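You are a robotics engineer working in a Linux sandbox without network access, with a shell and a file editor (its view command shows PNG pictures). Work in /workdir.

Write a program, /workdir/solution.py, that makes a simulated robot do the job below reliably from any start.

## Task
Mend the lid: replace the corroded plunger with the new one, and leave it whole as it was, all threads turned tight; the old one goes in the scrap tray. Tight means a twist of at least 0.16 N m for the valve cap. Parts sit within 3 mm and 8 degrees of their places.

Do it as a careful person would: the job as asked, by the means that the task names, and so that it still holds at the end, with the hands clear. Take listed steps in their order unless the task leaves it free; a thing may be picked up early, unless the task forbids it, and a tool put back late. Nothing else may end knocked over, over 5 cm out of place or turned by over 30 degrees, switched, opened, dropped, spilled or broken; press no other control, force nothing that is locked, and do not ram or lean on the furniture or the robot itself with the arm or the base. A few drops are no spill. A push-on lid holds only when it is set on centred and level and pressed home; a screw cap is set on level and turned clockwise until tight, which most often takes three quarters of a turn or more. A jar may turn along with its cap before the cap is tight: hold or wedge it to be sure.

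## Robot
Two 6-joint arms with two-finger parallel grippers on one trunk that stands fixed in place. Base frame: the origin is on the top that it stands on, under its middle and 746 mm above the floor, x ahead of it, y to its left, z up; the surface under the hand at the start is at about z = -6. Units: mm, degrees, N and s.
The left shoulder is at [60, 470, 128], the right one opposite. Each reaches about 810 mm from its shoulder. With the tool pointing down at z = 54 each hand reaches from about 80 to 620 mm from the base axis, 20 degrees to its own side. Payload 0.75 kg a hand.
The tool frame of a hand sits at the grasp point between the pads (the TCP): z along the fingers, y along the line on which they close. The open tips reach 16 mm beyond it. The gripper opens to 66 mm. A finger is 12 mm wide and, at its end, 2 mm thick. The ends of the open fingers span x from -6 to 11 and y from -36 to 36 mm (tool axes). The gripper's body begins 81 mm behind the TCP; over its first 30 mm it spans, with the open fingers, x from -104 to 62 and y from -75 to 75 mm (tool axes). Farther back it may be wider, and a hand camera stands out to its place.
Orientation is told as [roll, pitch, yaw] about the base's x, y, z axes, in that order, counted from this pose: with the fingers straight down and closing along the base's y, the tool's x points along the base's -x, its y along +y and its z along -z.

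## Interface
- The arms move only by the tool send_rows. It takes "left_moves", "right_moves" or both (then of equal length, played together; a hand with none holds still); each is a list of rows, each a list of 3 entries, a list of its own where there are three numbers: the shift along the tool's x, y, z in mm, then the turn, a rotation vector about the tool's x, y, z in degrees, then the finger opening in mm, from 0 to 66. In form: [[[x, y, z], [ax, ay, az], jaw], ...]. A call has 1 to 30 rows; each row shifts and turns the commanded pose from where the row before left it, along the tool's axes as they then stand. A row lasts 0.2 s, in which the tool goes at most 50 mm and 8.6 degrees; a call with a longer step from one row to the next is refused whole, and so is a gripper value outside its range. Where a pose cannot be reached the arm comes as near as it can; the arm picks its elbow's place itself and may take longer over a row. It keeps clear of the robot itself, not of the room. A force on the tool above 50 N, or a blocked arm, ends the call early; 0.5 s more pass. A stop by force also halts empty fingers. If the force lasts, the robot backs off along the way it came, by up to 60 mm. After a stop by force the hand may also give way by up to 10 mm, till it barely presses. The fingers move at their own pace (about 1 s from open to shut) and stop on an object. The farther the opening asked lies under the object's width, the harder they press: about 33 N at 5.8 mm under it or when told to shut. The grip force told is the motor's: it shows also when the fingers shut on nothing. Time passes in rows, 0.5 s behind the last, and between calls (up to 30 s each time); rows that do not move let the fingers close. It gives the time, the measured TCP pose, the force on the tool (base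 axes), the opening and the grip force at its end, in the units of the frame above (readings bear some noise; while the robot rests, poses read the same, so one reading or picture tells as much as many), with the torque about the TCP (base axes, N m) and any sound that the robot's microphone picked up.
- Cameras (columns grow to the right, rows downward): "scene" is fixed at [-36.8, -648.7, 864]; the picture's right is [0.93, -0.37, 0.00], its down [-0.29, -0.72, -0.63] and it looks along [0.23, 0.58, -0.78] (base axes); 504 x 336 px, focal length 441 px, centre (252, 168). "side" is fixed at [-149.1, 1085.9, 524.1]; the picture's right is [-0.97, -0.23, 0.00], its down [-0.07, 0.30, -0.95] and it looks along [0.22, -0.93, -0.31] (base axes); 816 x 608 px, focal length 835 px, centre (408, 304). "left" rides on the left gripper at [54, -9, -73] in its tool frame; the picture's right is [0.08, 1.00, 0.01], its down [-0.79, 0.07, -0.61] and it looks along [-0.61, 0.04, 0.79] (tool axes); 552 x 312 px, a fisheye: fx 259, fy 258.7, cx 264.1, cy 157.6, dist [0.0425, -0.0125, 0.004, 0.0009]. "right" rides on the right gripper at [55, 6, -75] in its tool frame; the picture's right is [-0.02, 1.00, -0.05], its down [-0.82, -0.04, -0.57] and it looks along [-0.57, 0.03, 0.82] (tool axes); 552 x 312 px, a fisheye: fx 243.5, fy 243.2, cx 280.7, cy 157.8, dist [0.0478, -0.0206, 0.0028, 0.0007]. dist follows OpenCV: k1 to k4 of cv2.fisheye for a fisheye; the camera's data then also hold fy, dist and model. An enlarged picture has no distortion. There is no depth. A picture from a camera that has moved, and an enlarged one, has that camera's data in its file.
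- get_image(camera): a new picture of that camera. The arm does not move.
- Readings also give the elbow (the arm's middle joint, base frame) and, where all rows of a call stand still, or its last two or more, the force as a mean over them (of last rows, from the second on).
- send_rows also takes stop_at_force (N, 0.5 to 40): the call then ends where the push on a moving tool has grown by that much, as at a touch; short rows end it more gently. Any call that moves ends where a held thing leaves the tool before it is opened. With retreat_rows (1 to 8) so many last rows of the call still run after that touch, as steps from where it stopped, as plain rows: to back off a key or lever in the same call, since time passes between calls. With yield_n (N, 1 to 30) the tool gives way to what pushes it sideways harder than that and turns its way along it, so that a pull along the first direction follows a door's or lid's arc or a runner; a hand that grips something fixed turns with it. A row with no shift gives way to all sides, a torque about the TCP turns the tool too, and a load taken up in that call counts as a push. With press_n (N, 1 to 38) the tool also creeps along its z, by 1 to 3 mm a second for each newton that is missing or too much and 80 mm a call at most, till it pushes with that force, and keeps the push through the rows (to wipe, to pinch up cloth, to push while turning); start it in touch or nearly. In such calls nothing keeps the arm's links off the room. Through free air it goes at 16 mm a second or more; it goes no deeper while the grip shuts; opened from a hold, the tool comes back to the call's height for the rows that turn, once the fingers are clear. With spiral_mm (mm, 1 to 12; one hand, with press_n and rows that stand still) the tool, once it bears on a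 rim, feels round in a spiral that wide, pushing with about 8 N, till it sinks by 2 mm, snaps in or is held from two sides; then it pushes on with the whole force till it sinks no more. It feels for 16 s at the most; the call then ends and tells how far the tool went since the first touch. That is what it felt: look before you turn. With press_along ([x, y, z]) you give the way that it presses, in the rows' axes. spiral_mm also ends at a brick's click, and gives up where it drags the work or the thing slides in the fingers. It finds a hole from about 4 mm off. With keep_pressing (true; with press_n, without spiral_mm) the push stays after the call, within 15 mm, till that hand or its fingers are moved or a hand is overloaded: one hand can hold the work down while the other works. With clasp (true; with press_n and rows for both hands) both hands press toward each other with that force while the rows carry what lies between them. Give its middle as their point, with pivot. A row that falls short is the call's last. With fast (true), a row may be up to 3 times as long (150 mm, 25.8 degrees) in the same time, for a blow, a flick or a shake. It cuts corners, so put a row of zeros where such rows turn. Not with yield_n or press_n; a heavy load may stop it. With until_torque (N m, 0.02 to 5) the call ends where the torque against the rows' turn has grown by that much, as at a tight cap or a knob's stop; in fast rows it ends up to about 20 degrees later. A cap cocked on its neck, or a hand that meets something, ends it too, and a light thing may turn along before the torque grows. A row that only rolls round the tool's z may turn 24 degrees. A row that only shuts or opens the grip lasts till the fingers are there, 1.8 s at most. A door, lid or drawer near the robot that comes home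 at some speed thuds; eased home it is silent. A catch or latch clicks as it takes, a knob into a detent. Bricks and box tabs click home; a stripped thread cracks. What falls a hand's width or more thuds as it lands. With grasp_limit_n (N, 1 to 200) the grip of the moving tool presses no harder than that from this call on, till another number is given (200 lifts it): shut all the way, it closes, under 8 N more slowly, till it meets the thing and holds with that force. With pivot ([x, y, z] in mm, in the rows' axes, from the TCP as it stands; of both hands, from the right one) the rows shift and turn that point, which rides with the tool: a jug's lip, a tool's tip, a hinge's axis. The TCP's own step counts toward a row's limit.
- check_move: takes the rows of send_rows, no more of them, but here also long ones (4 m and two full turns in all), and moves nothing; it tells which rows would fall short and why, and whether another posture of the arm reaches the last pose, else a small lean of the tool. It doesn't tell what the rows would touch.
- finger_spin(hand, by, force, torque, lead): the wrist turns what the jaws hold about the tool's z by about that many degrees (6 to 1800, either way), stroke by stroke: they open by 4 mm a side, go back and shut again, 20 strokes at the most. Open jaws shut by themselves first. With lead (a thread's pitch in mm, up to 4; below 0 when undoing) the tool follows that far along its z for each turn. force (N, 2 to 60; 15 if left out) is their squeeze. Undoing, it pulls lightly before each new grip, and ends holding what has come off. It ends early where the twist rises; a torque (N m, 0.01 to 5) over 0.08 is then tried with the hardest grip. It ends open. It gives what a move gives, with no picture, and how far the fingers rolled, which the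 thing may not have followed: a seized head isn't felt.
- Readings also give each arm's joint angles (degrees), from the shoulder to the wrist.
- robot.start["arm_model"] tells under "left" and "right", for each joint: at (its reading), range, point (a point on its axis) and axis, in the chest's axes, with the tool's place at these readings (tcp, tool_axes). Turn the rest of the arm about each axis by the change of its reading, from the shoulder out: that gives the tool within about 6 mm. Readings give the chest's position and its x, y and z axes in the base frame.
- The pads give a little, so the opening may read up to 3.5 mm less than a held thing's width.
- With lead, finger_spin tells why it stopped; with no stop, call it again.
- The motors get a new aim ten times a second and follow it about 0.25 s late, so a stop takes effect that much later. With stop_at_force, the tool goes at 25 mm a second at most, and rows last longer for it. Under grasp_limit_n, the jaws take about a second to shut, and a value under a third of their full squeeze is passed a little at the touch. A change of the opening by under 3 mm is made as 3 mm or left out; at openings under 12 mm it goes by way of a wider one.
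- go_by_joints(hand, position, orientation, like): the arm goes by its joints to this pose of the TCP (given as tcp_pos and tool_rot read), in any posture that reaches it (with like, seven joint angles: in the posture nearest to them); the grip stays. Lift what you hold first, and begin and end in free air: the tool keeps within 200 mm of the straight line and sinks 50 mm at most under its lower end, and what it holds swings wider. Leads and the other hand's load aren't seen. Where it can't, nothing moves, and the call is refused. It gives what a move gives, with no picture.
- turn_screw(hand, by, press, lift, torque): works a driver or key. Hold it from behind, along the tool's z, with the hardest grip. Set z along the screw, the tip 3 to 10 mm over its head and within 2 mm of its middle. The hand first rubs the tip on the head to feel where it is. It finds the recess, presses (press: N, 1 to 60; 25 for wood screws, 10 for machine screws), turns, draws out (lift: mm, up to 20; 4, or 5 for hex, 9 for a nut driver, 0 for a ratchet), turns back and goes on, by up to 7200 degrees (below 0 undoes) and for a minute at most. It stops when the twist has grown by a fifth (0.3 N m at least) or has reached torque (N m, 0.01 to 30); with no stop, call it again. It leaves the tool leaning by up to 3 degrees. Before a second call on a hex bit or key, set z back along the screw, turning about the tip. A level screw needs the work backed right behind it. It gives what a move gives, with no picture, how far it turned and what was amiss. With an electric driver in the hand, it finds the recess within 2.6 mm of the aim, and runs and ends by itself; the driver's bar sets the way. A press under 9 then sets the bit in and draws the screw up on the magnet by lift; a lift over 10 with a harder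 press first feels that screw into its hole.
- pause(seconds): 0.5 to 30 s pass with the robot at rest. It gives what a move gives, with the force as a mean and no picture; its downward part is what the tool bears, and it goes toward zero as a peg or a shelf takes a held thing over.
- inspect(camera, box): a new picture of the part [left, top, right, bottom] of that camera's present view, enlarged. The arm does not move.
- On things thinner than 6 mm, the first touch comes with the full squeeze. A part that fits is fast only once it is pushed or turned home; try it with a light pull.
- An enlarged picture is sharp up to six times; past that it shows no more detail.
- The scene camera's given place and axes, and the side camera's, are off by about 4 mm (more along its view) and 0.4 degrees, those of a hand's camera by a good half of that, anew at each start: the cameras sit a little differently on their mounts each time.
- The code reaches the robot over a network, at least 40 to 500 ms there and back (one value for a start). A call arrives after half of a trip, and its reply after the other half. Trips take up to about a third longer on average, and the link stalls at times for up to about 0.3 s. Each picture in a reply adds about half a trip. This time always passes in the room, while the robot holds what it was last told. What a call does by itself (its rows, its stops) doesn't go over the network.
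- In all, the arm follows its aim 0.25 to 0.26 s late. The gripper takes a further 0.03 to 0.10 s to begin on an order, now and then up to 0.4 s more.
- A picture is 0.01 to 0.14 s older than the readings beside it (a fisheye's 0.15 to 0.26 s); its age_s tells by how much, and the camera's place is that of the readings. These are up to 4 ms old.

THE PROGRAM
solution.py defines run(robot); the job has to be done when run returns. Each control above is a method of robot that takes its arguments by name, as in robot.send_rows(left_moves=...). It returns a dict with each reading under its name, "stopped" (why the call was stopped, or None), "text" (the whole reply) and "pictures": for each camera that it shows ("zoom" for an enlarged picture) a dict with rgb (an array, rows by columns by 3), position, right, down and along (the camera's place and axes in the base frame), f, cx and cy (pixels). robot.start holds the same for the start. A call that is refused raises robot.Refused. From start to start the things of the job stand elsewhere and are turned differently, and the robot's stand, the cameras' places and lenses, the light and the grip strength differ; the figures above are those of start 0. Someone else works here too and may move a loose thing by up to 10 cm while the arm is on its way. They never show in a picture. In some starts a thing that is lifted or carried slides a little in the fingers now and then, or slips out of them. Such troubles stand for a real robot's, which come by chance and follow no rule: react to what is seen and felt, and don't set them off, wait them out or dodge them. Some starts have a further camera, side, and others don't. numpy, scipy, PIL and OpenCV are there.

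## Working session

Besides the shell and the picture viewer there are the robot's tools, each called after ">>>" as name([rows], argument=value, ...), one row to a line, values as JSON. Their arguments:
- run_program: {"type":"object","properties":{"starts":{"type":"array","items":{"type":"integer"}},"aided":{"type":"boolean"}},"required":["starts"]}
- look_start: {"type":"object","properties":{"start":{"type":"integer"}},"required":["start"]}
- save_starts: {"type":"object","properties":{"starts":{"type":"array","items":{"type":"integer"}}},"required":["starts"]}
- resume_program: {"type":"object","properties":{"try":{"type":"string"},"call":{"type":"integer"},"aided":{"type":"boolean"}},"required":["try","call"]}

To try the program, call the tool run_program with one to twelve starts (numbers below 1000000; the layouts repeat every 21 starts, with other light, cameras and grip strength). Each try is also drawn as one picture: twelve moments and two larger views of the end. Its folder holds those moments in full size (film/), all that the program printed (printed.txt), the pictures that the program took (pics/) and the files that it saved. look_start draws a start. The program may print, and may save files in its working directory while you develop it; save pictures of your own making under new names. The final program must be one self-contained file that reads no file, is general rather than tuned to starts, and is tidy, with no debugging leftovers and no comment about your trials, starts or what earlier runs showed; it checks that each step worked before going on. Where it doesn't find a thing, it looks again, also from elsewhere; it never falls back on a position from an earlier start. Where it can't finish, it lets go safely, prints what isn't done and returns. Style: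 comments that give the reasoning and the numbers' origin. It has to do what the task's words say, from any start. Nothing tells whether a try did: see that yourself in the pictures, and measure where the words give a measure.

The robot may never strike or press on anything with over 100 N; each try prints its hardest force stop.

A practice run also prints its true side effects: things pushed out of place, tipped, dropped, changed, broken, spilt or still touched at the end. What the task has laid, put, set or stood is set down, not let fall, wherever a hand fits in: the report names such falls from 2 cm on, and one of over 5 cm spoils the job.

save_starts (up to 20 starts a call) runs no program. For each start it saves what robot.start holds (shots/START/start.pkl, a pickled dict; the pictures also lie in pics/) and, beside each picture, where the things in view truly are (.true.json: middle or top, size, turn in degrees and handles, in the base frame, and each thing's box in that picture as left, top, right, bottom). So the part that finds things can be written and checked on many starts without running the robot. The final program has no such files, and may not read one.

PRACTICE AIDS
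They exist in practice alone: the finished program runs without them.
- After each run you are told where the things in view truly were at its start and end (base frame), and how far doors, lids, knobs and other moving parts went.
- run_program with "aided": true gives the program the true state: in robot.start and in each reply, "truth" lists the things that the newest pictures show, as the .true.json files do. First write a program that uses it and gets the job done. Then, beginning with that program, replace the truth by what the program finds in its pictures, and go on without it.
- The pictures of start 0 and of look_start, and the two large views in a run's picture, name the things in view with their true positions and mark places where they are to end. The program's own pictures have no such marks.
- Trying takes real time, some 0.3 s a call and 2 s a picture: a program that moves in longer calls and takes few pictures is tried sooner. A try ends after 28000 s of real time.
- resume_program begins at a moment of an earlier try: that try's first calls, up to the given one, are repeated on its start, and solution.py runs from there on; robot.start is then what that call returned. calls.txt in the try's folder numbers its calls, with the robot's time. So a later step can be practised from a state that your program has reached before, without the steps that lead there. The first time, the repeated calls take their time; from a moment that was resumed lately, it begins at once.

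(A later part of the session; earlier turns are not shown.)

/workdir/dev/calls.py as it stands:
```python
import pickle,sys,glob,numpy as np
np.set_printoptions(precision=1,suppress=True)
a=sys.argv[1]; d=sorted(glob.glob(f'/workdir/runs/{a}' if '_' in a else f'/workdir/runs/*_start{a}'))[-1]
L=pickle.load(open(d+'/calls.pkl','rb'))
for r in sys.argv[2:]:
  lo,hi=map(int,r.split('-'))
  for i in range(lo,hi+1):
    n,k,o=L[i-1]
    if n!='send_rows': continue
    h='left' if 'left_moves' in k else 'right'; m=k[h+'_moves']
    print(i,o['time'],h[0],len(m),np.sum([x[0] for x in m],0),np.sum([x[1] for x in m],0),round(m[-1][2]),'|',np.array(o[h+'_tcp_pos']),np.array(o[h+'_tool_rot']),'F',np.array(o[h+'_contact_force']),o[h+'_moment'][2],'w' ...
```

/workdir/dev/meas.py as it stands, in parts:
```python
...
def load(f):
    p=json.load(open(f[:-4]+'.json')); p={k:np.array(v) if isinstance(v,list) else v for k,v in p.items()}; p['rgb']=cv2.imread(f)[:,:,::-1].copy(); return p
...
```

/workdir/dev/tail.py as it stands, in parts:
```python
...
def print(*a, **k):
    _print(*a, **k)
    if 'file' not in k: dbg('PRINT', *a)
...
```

View /workdir/runs/027_start5/film.png

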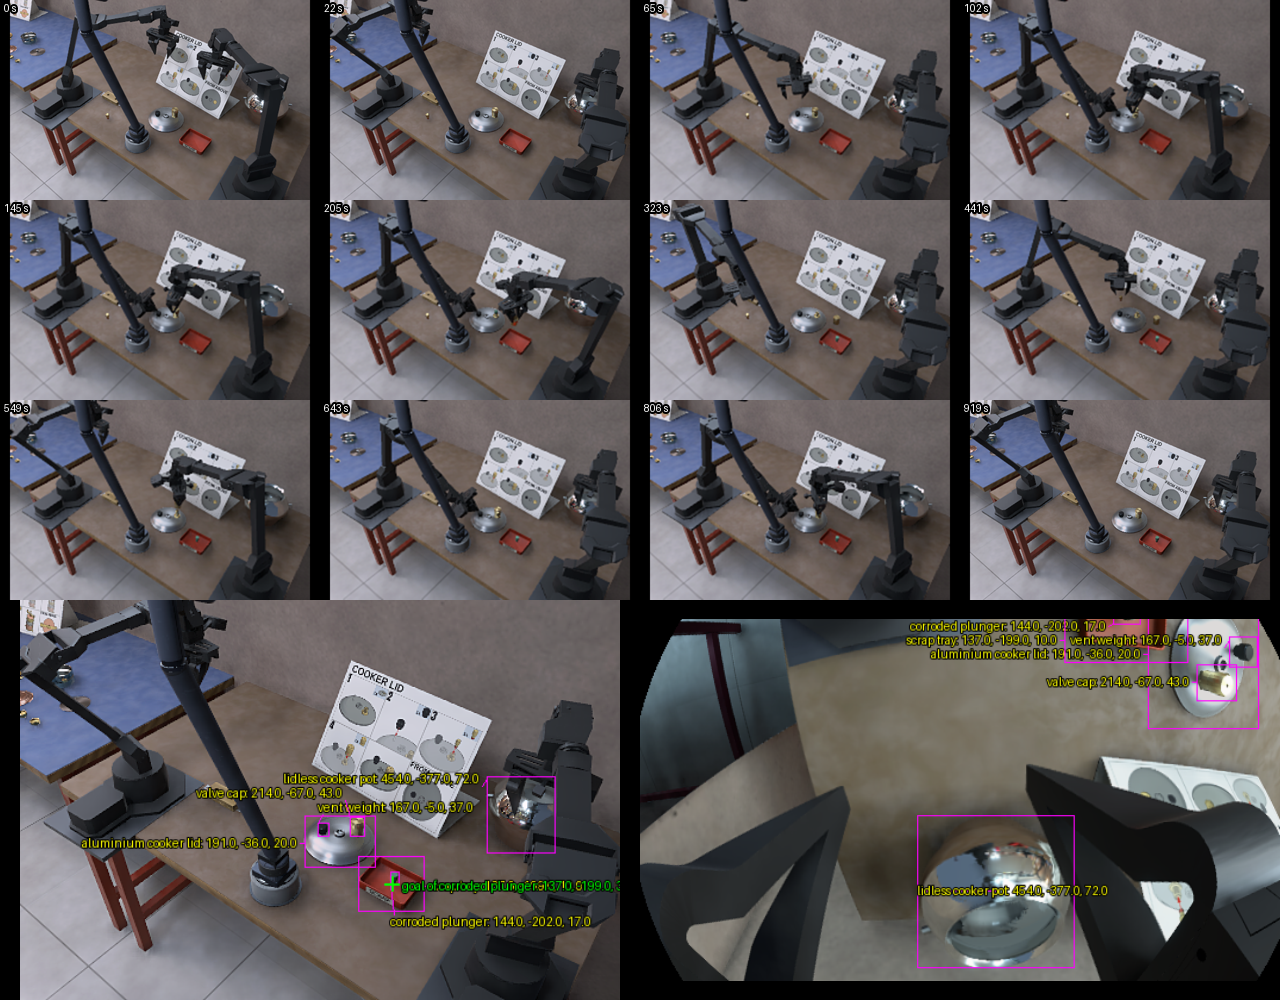

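```bash
cd /workdir && python dev/calls.py 027_start12 372-379 479-484 655-668; cat runs/027_start9/dbg.txt | cut -c1-190 | grep -E "slide|felt|PRINT|hold|lift|!!|tray|trued|END"; grep -A8 slide runs/027_start9/dbg.txt | cut -c1-200
```

```text
372 496.6 l 2 [-1.1  1.8  1.8] [-0. -0. -0.] 0 | [ 159.2 -101.    35.6] [-31.9  22.3  11.4] F [ 0.2 -1.3  4.1] -0.01 w 0.0 24.8 
373 497.7 l 2 [-6.5  0.4 -0.1] [ 0. -0. -0.] 0 | [ 159.2 -100.5   33.1] [-32.   22.2  10.8] F [ 0.  -0.9  4.1] 0.08 w 0.0 23.9 
374 498.8 l 2 [-1.7  1.7  2.3] [ 0. -0. -0.] 0 | [ 158.9 -100.6   29.4] [-31.9  22.3  10.7] F [-0.1 -1.5  3.3] -0.03 w 0.0 24.1 
375 499.8 l 2 [-1.1  0.9  1.3] [ 0. -0. -0.] 0 | [ 158.8 -100.1   28.6] [-31.9  22.4  10.7] F [-0.6 -1.3  4.3] 0.0 w 0.0 24.4 
376 500.9 l 2 [-1.1  0.8  1.5] [-0. -0. -0.] 0 | [ 158.9 -100.3   28.6] [-32.   22.4  10.6] F [-1.2  0.9  6. ] 0.01 w 0.0 24.4 
377 501.9 l 2 [-0.8  1.   1.5] [ 0. -0. -0.] 0 | [ 159.  -100.6   28.6] [-32.2  22.5  10.5] F [-1.1  3.4  7.1] -0.01 w 0.0 23.7 
378 503.0 l 2 [ 2.  -2.5 -3.9] [0. 0. 0.] 0 | [ 159.1 -100.7   28.6] [-32.2  22.5  10.6] F [-0.4  1.1  4.3] -0.13 w 0.0 24.6 
379 504.6 l 5 [-7.1 19.6 14.8] [-3.  -0.1 -0.5] 0 | [ 159.1 -100.7   28.5] [-31.9  22.7  10.6] F [-2.6  7.5 15.8] 0.05 w 0.0 23.7 
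479 721.9 l 5 [ 50.6 -67.8 -86.8] [4.2 0.3 1.1] 0 | [ 160.3 -105.3  135.3] [-35.3  22.4  10.5] F [ 1.1 -0.1 -4.5] -0.03 w 0.0 23.8 
480 725.0 l 12 [-4.8 29.8 -6.1] [-34.8 -25.9  -1.4] 0 | [156.1 -77.3 146.3] [ 0.3 -1.4 19.2] F [-2.2 17.7 -4. ] -0.1 w 0.0 24.7 
481 726.5 r 3 [0. 0. 0.] [0. 0. 0.] 62 | [ 240.3 -420.6  250.1] [-2.9 -1.8  2. ] F [ 1.4 -0.7 -2. ] 0.03 w 61.6 0.1 
482 727.5 r 2 [ 0.8 -1.2  3.8] [0.3 0.4 0. ] 62 | [ 241.1 -420.2  249.7] [-2.8 -2.2  2. ] F [4.3 0.5 3.9] 0.07 w 61.6 0.1 
483 729.0 l 2 [ -6.6   6.4 -10.3] [-0.3  0.4 -0.5] 66 | [155.  -71.6 144.9] [ 1.8 -1.4 19.2] F [-1.2 -1.6 -3.3] -0.02 w 66.0 0.1 
484 730.3 l 3 [  2.1 -18.   42.8] [  0.2  -0.1 -10.4] 66 | [160.5 -88.  113.7] [ 0.4 -1.4 29.3] F [-2.7 11.3 -1.7] -0.07 w 66.0 0.1 
655 982.4 l 2 [2.1 2.  1.1] [ 0. -0.  0.] 0 | [ 189.5 -127.6   67.2] [-35.8  21.7   1.2] F [ 2.9 -6.1  0.8] 0.02 w 0.0 26.1 
656 983.5 l 2 [-5.9  1.7 -2.7] [ 0. -0.  0.] 0 | [ 188.8 -126.7   66. ] [-35.9  21.5   0.6] F [ 1.8 -7.1  1.2] 0.11 w 0.0 25.7 
657 984.5 l 2 [-1.2  1.9 -0.4] [ 0. -0.  0.] 0 | [ 188.8 -124.7   62.8] [-35.6  21.7   0.6] F [ 2.5 -7.7 -0.1] 0.01 w 0.0 25.3 
658 985.6 l 2 [-0.8  1.9 -0.3] [ 0. -0.  0.] 0 | [ 189.7 -122.4   59.8] [-35.3  21.8   0.8] F [ 3.3 -9.7 -1.5] -0.03 w 0.0 25.5 
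659 986.6 l 2 [5.5 2.2 2.8] [ 0. -0.  0.] 0 | [ 190.  -120.5   54.6] [-35.   21.8   1.4] F [  5.7 -11.6  -3.5] -0.03 w 0.0 26.2 
660 987.7 l 2 [0.8 1.9 1.1] [ 0. -0.  0.] 0 | [ 188.3 -119.    52.3] [-34.9  22.    1.6] F [  6.  -12.8  -3.3] -0.03 w 0.0 26.1 
661 988.8 l 2 [-1.3  1.5  2.6] [ 0. -0.  0.] 0 | [ 188.6 -119.6   52.8] [-35.2  21.8   1.4] F [ 3.8 -8.2 -0.6] -0.03 w 0.0 26.0 
662 989.8 l 2 [-0.8  1.6  1.9] [ 0. -0.  0.] 0 | [ 187.8 -119.4   51.1] [-35.3  21.8   1.4] F [  4.7 -10.   -0.1] -0.03 w 0.0 26.1 
663 990.9 l 2 [-6.8  1.3 -0.4] [ 0. -0.  0.] 0 | [ 187.9 -119.1   51.3] [-35.5  21.7   0.8] F [-1.4  1.   0.4] 0.14 w 0.0 26.0 
664 991.9 l 2 [-1.   0.8  1.4] [ 0. -0.  0.] 0 | [ 187.5 -119.4   51.5] [-35.7  21.7   0.6] F [-0.1 -2.4  1.8] -0.05 w 0.0 25.5 
665 993.0 l 2 [-0.8  0.8  1.6] [ 0. -0.  0.] 0 | [ 187.9 -120.3   52.1] [-36.   21.6   0.5] F [-1.4  0.4  2.1] -0.01 w 0.0 25.6 
666 994.1 l 2 [-0.8  0.8  1.6] [ 0. -0.  0.] 0 | [ 188.2 -120.5   51.9] [-36.1  21.5   0.5] F [-2.4  4.7  2.5] -0.06 w 0.0 25.5 
667 995.1 l 2 [ 2.1 -2.  -4.1] [ 0. -0.  0.] 0 | [ 188.2 -119.4   51.2] [-35.9  21.6   0.4] F [-0.7  0.3 -0.2] 0.05 w 0.0 25.8 
668 996.8 l 5 [1.3 8.8 4.2] [-1.5  0.2  0.8] 0 | [ 187.5 -114.9   47. ] [-34.6  21.1   0.1] F [0.  0.3 0.1] 0.03 w 0.0 25.6 
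15 16s tray [225.8   3.5  -6. ] 
30 32s trued left [-1.5  0.3 -1.2] 160.33 [130.4 184.3  -4.1]   T: L[132,182,18] y-69 t0 C[146,146,41] y-69 t0 O[146,146,39] y-69 t0 N[14,322,11] y72 t0 T[217,10,7] y-81 t0
43 53s trued right [ 3.2  0.1 -3.8] 160.43 [135.7 182.9  -8.8] 
47 67s slide [-35.  -60.6  -0. ] 
61 91s hold right (np.float64(-150.0), np.float64(150.0)) 225 (np.float64(-193.99344845634636), -28.0, 28.0) 
78 120s holding [-0.5 -2.7  3.7] [ 1.7  1.5 13.2]   T: L[98,120,18] y-69 t0 C[112,84,41] y-69 t0
116 197s lift [-0.8 -0.6 10.9] [-0.3  1.8  0.8]   T: C[110,81,57] y50 t0
158 267s == corroded plunger on the valve -> in the scrap tray 
175 296s lift [0.2 1.1 6.4] [0.  1.4 0.9]   T: O[111,85,45] y-71 t0
177 298s == corroded plunger in a hand -> in the scrap tray 
181 304s tray [220.3  17.6  -4.1]   T: L[99,122,18] y-71 t0 O[228,0,85] y-71 t0
183 305s tray [223.   16.3  -4.1]   T: O[226,16,84] y-71 t0
204 329s in tray [216.8  11.4  -4.1] [223.4  13.5  14. ] 1.0 36 
317 480s hold right (np.float64(-150.0), np.float64(150.0)) 225 (np.float64(-193.24500865958962), -28.0, 28.0) 
339 521s holding [ 0.9 -2.8  3.4] [-1.2  2.1 13.4]   T: L[100,117,18] y-70 t0 C[113,81,46] y-49 t0 N[113,81,39] y17 t0
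397 673s !! stopped in row 29 (right hand): the torque grew by the amount asked; the commanded pose is now the measured one 
429 713s felt 0.09 [0.0, 0.14, 0.14, 0.14, 0.05, -0.01, 0.12, -0.0, 0.08, 0.12, 0.07, 0.05, 0.03, 0.04, 0.09, 0.06, 0.06]   T: L[120,106,18] y-115 t0 C[104,71,41] y-138 t0 O[237,-5,14] y-66 
446 745s !! stopped in row 10 (right hand): the torque grew by the amount asked; the commanded pose is now the measured one 
450 750s PRINT Trying again: the lid is not where it was 
474 804s hold left (np.float64(-150.0), np.float64(150.0)) 225 (np.float64(-17.428476620663716), -28.0, 28.0) 
489 828s holding [-0.6  1.4  4.4] [-1.3 -5.9 16. ]   T: L[124,32,18] y106 t0 C[113,69,41] y83 t0 N[114,69,39] y-167 t0
514 867s !! stopped in row 14 (left hand): the torque grew by the amount asked; the commanded pose is now the measured one 
535 893s felt 0.09 [0.0, 0.06, 0.17, 0.2, 0.17, 0.12, 0.15, 0.14, -0.01, 0.22, 0.39]   T: L[118,41,18] y72 t0 C[130,78,41] y49 t0 N[131,78,39] y159 t0
552 926s slide [ 11.8 139.8   0. ] 
568 956s PRINT Done: the new plunger is in, the valve cap is tight, and the corroded plunger is in the scrap tray. 
573 966s END 72 pics, cpu 38 
47 67s slide [-35.  -60.6  -0. ] 
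50 72s lid 0.66 0.8 valve [144.7 148.1  38.9] yaw -66.8 rise -0.7 
50 72s round [ 4.1 -5.3 26.8] 
57 82s grip 28.1 29.31 [ 1.   1.1 33.1] [-0. -0. -1.] 
61 91s lid 0.61 0.79 valve [110.4  89.4  38. ] yaw -68.1 rise -0.7   T: L[98,122,18] y-70 t0 C[112,86,41] y-70 t0 O[112,86,39] y-70 t0
61 91s hold right (np.float64(-150.0), np.float64(150.0)) 225 (np.float64(-193.99344845634636), -28.0, 28.0) 
66 103s lid 0.82 0.61 valve [116.6  94.2  35.8] yaw -68.0 rise -0.7 
78 120s holding [-0.5 -2.7  3.7] [ 1.7  1.5 13.2]   T: L[98,120,18] y-69 t0 C[112,84,41] y-69 t0
86 132s lid 0.76 0.84 valve [113.6  85.   35.5] yaw -70.1 rise -0.7   T: O[112,84,39] y-69 t0
--
552 926s slide [ 11.8 139.8   0. ] 
556 931s lid 0.81 0.64 valve [129.2  81.3  37.8] yaw 74.3 rise 1.4 
556 931s round [ 0.4 -0.6 32.3] 
563 941s grip 29.4 29.51 [ 0.9 -0.4 33.1] [ 0.  0. -1.] 
568 956s lid 0.87 0.67 valve [138.  219.3  38.9] yaw 75.2 rise 0.0   T: L[129,180,18] y73 t0 C[140,217,41] y50 t0 N[141,216,39] y160 t0
568 956s PRINT Done: the new plunger is in, the valve cap is tight, and the corroded plunger is in the scrap tray. 
573 966s END 72 pics, cpu 38 
```

```bash
cd /workdir && cat runs/027_start3/dbg.txt | cut -c1-170 | grep -B6 -A22 "held thing" | head -50;  cat runs/027_start3/dbg.txt | cut -c1-170 | grep -E "felt|hold|break" 
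```

```text
279 417s spot valve cap 0.5 [ 246.7 -100.5   10. ] [0. 0. 1.] level -5.7 
280 417s plan 1.5 right 75.0 0.0 
282 419s spot valve cap 0.66 [ 246.5 -100.4   10. ] [0. 0. 1.] level -5.7 
288 427s grip 25.1 25.44 [ 0.9 -0.5 29.4] [ 0. -0. -1.] 
290 429s load [ 0.9  0.  29.4] -> [ 0.9 -0.1 30.3] [ 0.2 -0.1] 0.94 [0.3 0.4 0.5 0.5 0.6 0.9 0.5 0.4 0.3 0.2 0.1] 
290 429s == valve cap in a hand -> on the valve 
292 434s !! stopped in row 6 (right hand): the held thing left the tool; the commanded pose is now the measured one 
292 434s PRINT Trying again: the right arm stopped: stopped in row 6 (right hand): the held thing left the tool; the commanded pose is now the measured one 
294 436s == valve cap not found -> on the valve 
297 439s lid 0.92 0.8 valve [159.4 -65.7  31.5] yaw -71.3 rise 0.0   T: L[146,-34,12] y-73 t0 C[289,-102,6] y114 t88 N[156,-65,30] y-123 t0
297 439s lid 0.92 0.45 valve [159.5 -65.8  31.3] yaw -71.2 rise 7.7 
311 449s find valve cap 0.38 [ 203.2 -152.9    6.7] [0.15, 0.13, 0.01] 
312 449s find valve cap 0.33 [ 175.6 -166.7    6.7] [0.15, 0.13, 0.01, 0.13, 0.11, 0.01] 
313 449s find valve cap 0.32 [ 195.2 -156.6    6.8] [0.15, 0.13, 0.01, 0.13, 0.11, 0.01, 0.12, 0.11] 
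318 449s find valve cap 0.36 [120.  218.2   6.8] [0.24, 0.31] 
330 464s find valve cap 0.34 [297.9 -99.4   6.6] [0.4, 0.44] 
331 464s find valve cap 0.33 [ 297.3 -100.3    6.6] [0.4, 0.44, 0.25, 0.34] 
331 464s == valve cap on the table -> on the valve 
331 464s plan 5.9 right -163.08 0.0 
339 488s spot valve cap 0.42 [ 291.8 -100.8    5.9] [-1.  -0.3  0. ] level -5.7 
340 488s plan 13.8 right -162.51 0.0 
342 491s spot valve cap 0.47 [ 292.9 -100.8    7.2] [ 1.   0.3 -0. ] level -5.7 
342 491s PRINT Trying again: the valve cap has moved 
344 496s == valve cap on the table -> on the valve 
344 496s plan 30.8 right 194.65 -20.0 
348 501s spot valve cap 0.54 [291.7 -99.    7.7] [-0.9 -0.3  0. ] level -5.7 
349 501s plan 19.1 right 18.3 50.0 
355 517s spot valve cap 0.39 [297.8 -91.3   6.3] [ 1.   0.3 -0. ] level -5.7 
355 517s plan 23.8 right 194.63 -20.0 
361 532s spot valve cap 0.37 [293.1 -99.5   8.2] [ 1.   0.2 -0. ] level -5.7 
45 56s hold right (np.float64(-150.0), np.float64(-20.0)) 135 (np.float64(19.52834336549867), -28.0, -28.0) 
63 87s holding [ 0.6 -1.4  2.9] [-2.1  5.5 13.3]   T: L[146,-28,12] y-73 t0 C[155,-60,32] y-73 t0
75 106s break -0.26 [0.4 2.6 4.4] 
81 117s break -0.21 [-0.9 -3.1  3.4] 
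87 127s break -0.16 [-1.4 -3.2  3.7] 
93 138s break -0.19 [-1.5 -3.6  3. ] 
99 148s break -0.19 [-0.8 -2.8  5.6] 
105 160s break -0.13 [0.2 1.3 4.1] 
121 183s break -0.21 [0.8 1.5 2.6] 
127 194s break -0.13 [ 0.5 -1.5  3.3] 
532 768s hold right (np.float64(-150.0), np.float64(-80.0)) 135 (np.float64(20.00418367158501), -28.0, -28.0) 
554 806s holding [ 1.4 -1.5  2.4] [ 0.3  1.7 16.1]   T: L[147,-35,12] y-73 t0 C[156,-67,36] y41 t0 N[156,-66,30] y-123 t0
695 1078s felt 0.11 [0.0, 0.13, 0.25, 0.25, 0.3, 0.3, 0.25, 0.33, 0.36]   T: L[153,-40,12] y-80 t0 C[159,-73,32] y-142 t0 N[159,-74,30] y-130 t0
```

```bash
cd /workdir && sed -n '/^339 /,/^450 /p' runs/027_start9/dbg.txt | cut -c1-250 | grep -v round; python - <<'E'
import pickle,numpy as np
np.set_printoptions(precision=1,suppress=True,linewidth=200)
for r,idx in (('027_start9',[339,360,380,396,397,398,412,420,429,489,513,514,515,524,528,532,535]),('027_start12',[502,526,539,541,543,545,585,609,622,625,628,632]),('027_start5',[433,523,528,532,535,537])):
  L=pickle.load(open(f'runs/{r}/calls.pkl','rb')); print(r)
  for i in idx:
    o=L[i-1][2]
    if 'left_tcp_pos' in o: print(i,*[f"{h[0]} {np.array(o[h+'_tcp_pos'])} F{np.array(o[h+'_contact_force'])} {o[h+'_moment'][2]}" for h in('left','right')])
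E
```

```text
339 521s holding [ 0.9 -2.8  3.4] [-1.2  2.1 13.4]   T: L[100,117,18] y-70 t0 C[113,81,46] y-49 t0 N[113,81,39] y17 t0
356 548s lid 0.66 0.87 valve [115.   82.3  35.1] yaw -70.6 rise 4.9 
361 556s grip 28.4 29.42 [ 1.8 -0.2 34.9] [ 0.  0. -1.] 
365 580s turn 150 -0.0 False [-1.4 -1.1  2.9]   T: L[100,116,18] y-71 t0 C[113,79,45] y8 t0 O[224,10,14] y-71 t0 N[112,79,39] y16 t0
369 587s lid 0.56 0.86 valve [114.7  80.7  35.3] yaw -71.9 rise 2.8   T: C[113,79,45] y7 t0
376 596s grip 29.2 29.43 [ 0.8 -0.2 34.3] [ 0.  0. -1.] 
380 619s turn 151 0.01 False [-0.7  1.2  3.4]   T: L[100,115,18] y-72 t0 C[112,78,43] y70 t0 O[225,10,14] y-71 t0 N[111,78,39] y15 t0 T[218,9,7] y-81 t0
384 626s lid 0.59 0.85 valve [113.7  79.   35.5] yaw -73.3 rise 1.4   T: L[100,114,18] y-72 t0
385 628s grip 29.4 29.71 [ 1.1 -0.4 34.2] [ 0.  0. -1.] 
389 648s turn 151 0.01 False [-1.1  0.   2.8]   T: L[99,113,18] y-74 t0 C[110,75,42] y132 t0 O[225,9,14] y-71 t0 N[110,75,39] y13 t0 T[218,8,7] y-81 t0
393 654s lid 0.53 0.87 valve [112.6  77.   35.1] yaw -74.4 rise 0.7   T: L[100,113,18] y-74 t0
394 657s grip 28.6 29.86 [ 2.  -0.6 34.5] [ 0.  0. -1.] 
397 673s !! stopped in row 29 (right hand): the torque grew by the amount asked; the commanded pose is now the measured one 
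397 673s turn 79 -0.3 stopped in row 29 (right hand): the torque grew by the amount asked; the commanded pose is now the measured one [ 0.4 14.   4.3]   T: L[98,110,18] y-77 t0 C[107,73,41] y-99 t0 O[226,9,14] y-71 t0 N[107,73,39] y11 t0 T[219,8,7] y
401 679s lid 0.53 0.85 valve [108.7  73.3  35.1] yaw -77.8 rise -0.7   T: C[107,72,41] y-100 t0 O[226,8,14] y-71 t0 N[106,72,39] y10 t0
412 692s settle [-0.5 -0.1  4.5] 
413 694s grip 29.4 30.13 [-0.3  1.6 38.5] [ 0. -0. -1.] 
429 713s felt 0.09 [0.0, 0.14, 0.14, 0.14, 0.05, -0.01, 0.12, -0.0, 0.08, 0.12, 0.07, 0.05, 0.03, 0.04, 0.09, 0.06, 0.06]   T: L[120,106,18] y-115 t0 C[104,71,41] y-138 t0 O[237,-5,14] y-66 t0 N[103,71,39] y-28 t0 T[230,-7,7] y-76 t0
432 715s lid 0.51 0.87 valve [105.8  71.8  35.2] yaw -116.2 rise -0.7 
443 730s grip 29.4 29.71 [ 0.2  0.5 33.1] [ 0. -0. -1.] 
446 745s !! stopped in row 10 (right hand): the torque grew by the amount asked; the commanded pose is now the measured one 
446 745s turn 4 -0.26 stopped in row 10 (right hand): the torque grew by the amount asked; the commanded pose is now the measured one [0.3 8.5 0.6]   T: L[123,30,18] y105 t0 C[114,67,41] y82 t0 O[253,-49,14] y-41 t0 N[114,67,39] y-168 t0 T[248,-54,7]
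450 750s PRINT Trying again: the lid is not where it was 
027_start9
339 l [ 47.6 155.3  25.7] F[-1.2  2.1 13.4] 0.13 r [ 245.3 -417.7  257.6] F[-0.8 -1.5  2.1] 0.08
360 l [ 47.7 155.2  25.6] F[-0.2  1.2 13. ] 0.06 r [115.   82.2  59.7] F[ 2.4 16.6  0.4] 0.05
380 l [ 48.2 155.3  25.2] F[-0.2  1.9 13.1] -0.08 r [114.1  78.6  55.5] F[-0.7  1.2  3.4] 0.1
396 l [ 48.3 155.3  25. ] F[-0.3  0.3 10.7] 0.03 r [110.2  76.2  53.6] F[-0.6 -7.8  0.4] 0.13
397 l [ 48.  155.5  25.1] F[1.9 1.5 0.7] -0.12 r [110.7  74.4  53.1] F[ 0.4 14.   4.3] -0.21
398 l [ 47.8 155.4  25.4] F[0.8 1.6 1.7] -0.05 r [109.7  74.2  54.9] F[ 0.2 -9.4 -7.2] -0.04
412 l [ 47.8 155.5  25.3] F[0.7 0.7 0.3] -0.02 r [107.7  72.6  57.6] F[ 1.4 10.1  1.3] 0.12
420 l [ 47.6 155.5  25.3] F[0.  1.2 0.4] -0.05 r [105.7  72.4  57.2] F[0.5 3.3 0.1] 0.09
429 l [ 47.6 155.5  25.3] F[0.  0.9 1.3] -0.05 r [105.2  71.2  57.2] F[ 1.2 -0.9  0.1] 0.15
489 l [237.2 418.9 245.8] F[ 0.9  1.7 -2.5] -0.12 r [170.8  -9.7  22.4] F[-1.3 -5.9 16. ] -0.09
513 l [112.3  73.   56.6] F[-2.  -1.2  5. ] 0.17 r [170.9  -9.5  22.4] F[ 0.1 -5.7 15.5] -0.04
514 l [115.6  76.   55.8] F[ 1.  -0.3  1.9] -0.12 r [174.3 -11.   22.5] F[ 0.1 -1.9  2.5] 0.0
515 l [117.5  77.7  55.5] F[-0.7 -8.9  6.4] 0.16 r [174.4 -11.   22.5] F[-0.8 -2.3  0.5] 0.06
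524 l [128.3  80.7  56.7] F[ 1.4 -2.   2.9] -0.1 r [174.3 -11.   22.5] F[-0.3 -1.8  1.4] 0.04
528 l [127.7  80.3  56.3] F[ 0.3 -0.8  3.5] 0.29 r [174.3 -11.   22.6] F[-0.5 -2.6  0.2] 0.01
532 l [127.3  80.2  56.2] F[-0.2  1.9  3.2] 0.23 r [174.3 -11.   22.6] F[ 0.3 -1.9 -0.1] 0.0
535 l [129.2  80.7  56.1] F[ 0.6 -1.8  5.1] 0.48 r [174.3 -11.   22.6] F[-0.5 -1.5  0.2] 0.02
027_start12
502 l [ 161.2 -104.9   27.9] F[-1.2  6.4 15.7] 0.03 r [ 241.1 -420.2  249.7] F[4.7 0.1 3.8] 0.08
526 l [ 161.5 -105.2   27.9] F[0.1 4.2 1.4] 0.05 r [ 135.8 -188.4   49.2] F[-0.8 -0.8  0.3] -0.2
539 l [ 161.7 -105.2   28. ] F[-0.4  2.3  0. ] -0.05 r [ 134.9 -188.5   52.1] F[-1.4  0.3  2.4] -0.12
541 l [ 161.8 -105.2   28. ] F[ 1.1  1.4 -0.1] -0.11 r [ 135.6 -189.4   51.9] F[-0.5  1.4  4.2] 0.21
543 l [ 165.6 -104.8   28. ] F[0.4 1.1 0. ] 0.02 r [ 135.7 -187.9   51.8] F[0.6 1.7 3.2] 0.28
545 l [ 166.4 -104.6   28. ] F[0.9 2.3 0.2] -0.03 r [ 135.2 -188.    51.7] F[0.9 5.3 0.8] 0.4
585 l [ 173.6 -110.8   27.9] F[-2.1  6.2 11.7] 0.03 r [ 242.4 -422.4  248.4] F[-3.4 -0.1 -4.3] -0.08
609 l [ 173.8 -111.    27.9] F[-1.8  4.1  1.6] 0.02 r [ 137.3 -188.1   50.9] F[-0.8 -2.5  1.4] -0.2
622 l [ 173.9 -111.3   28. ] F[-0.9  3.7  0.6] -0.11 r [ 136.1 -188.9   51.3] F[-0.5  0.9  3.2] 0.01
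625 l [ 174.3 -111.4   28. ] F[0.  4.2 0.8] -0.08 r [ 136.4 -189.9   50.4] F[-1.2 -1.1  0.4] 0.35
628 l [ 176.2 -110.9   27.9] F[-0.5  3.   0.2] -0.1 r [ 136.3 -188.6   50.3] F[0.4 1.4 1.8] 0.35
632 l [ 178.2 -110.7   28.2] F[0.8 0.8 0. ] -0.04 r [ 135.8 -189.2   50.3] F[ 0.6 -0.4  1.8] 0.43
027_start5
433 l [195.   37.2  31.9] F[-0.8  2.  15.6] -0.08 r [ 239.4 -420.1  244.9] F[-3.5 -2.5 -5.2] 0.11
523 l [195.2  37.2  30.2] F[-0.2  0.7 11.1] 0.02 r [213.7 -59.9  62.2] F[-1.3 -4.3  1.1] 0.3
528 l [195.2  37.2  30. ] F[ 0.7 -0.4 12.6] 0.08 r [214.3 -59.2  63.6] F[-1.1 -4.3  0.5] -0.05
532 l [195.3  37.4  29.8] F[ 0.2  0.7 13. ] -0.01 r [214.  -59.3  63.7] F[-0.4 -1.4  1.2] 0.31
535 l [195.3  37.4  29.8] F[ 0.8  1.4 12.9] -0.17 r [213.9 -59.4  63.7] F[ 0.  -2.5  0.5] 0.41
537 l [195.3  37.4  29.8] F[ 0.3  1.1 13.6] -0.18 r [213.8 -59.5  63.6] F[-0.2 -2.2  0.7] 0.58
```

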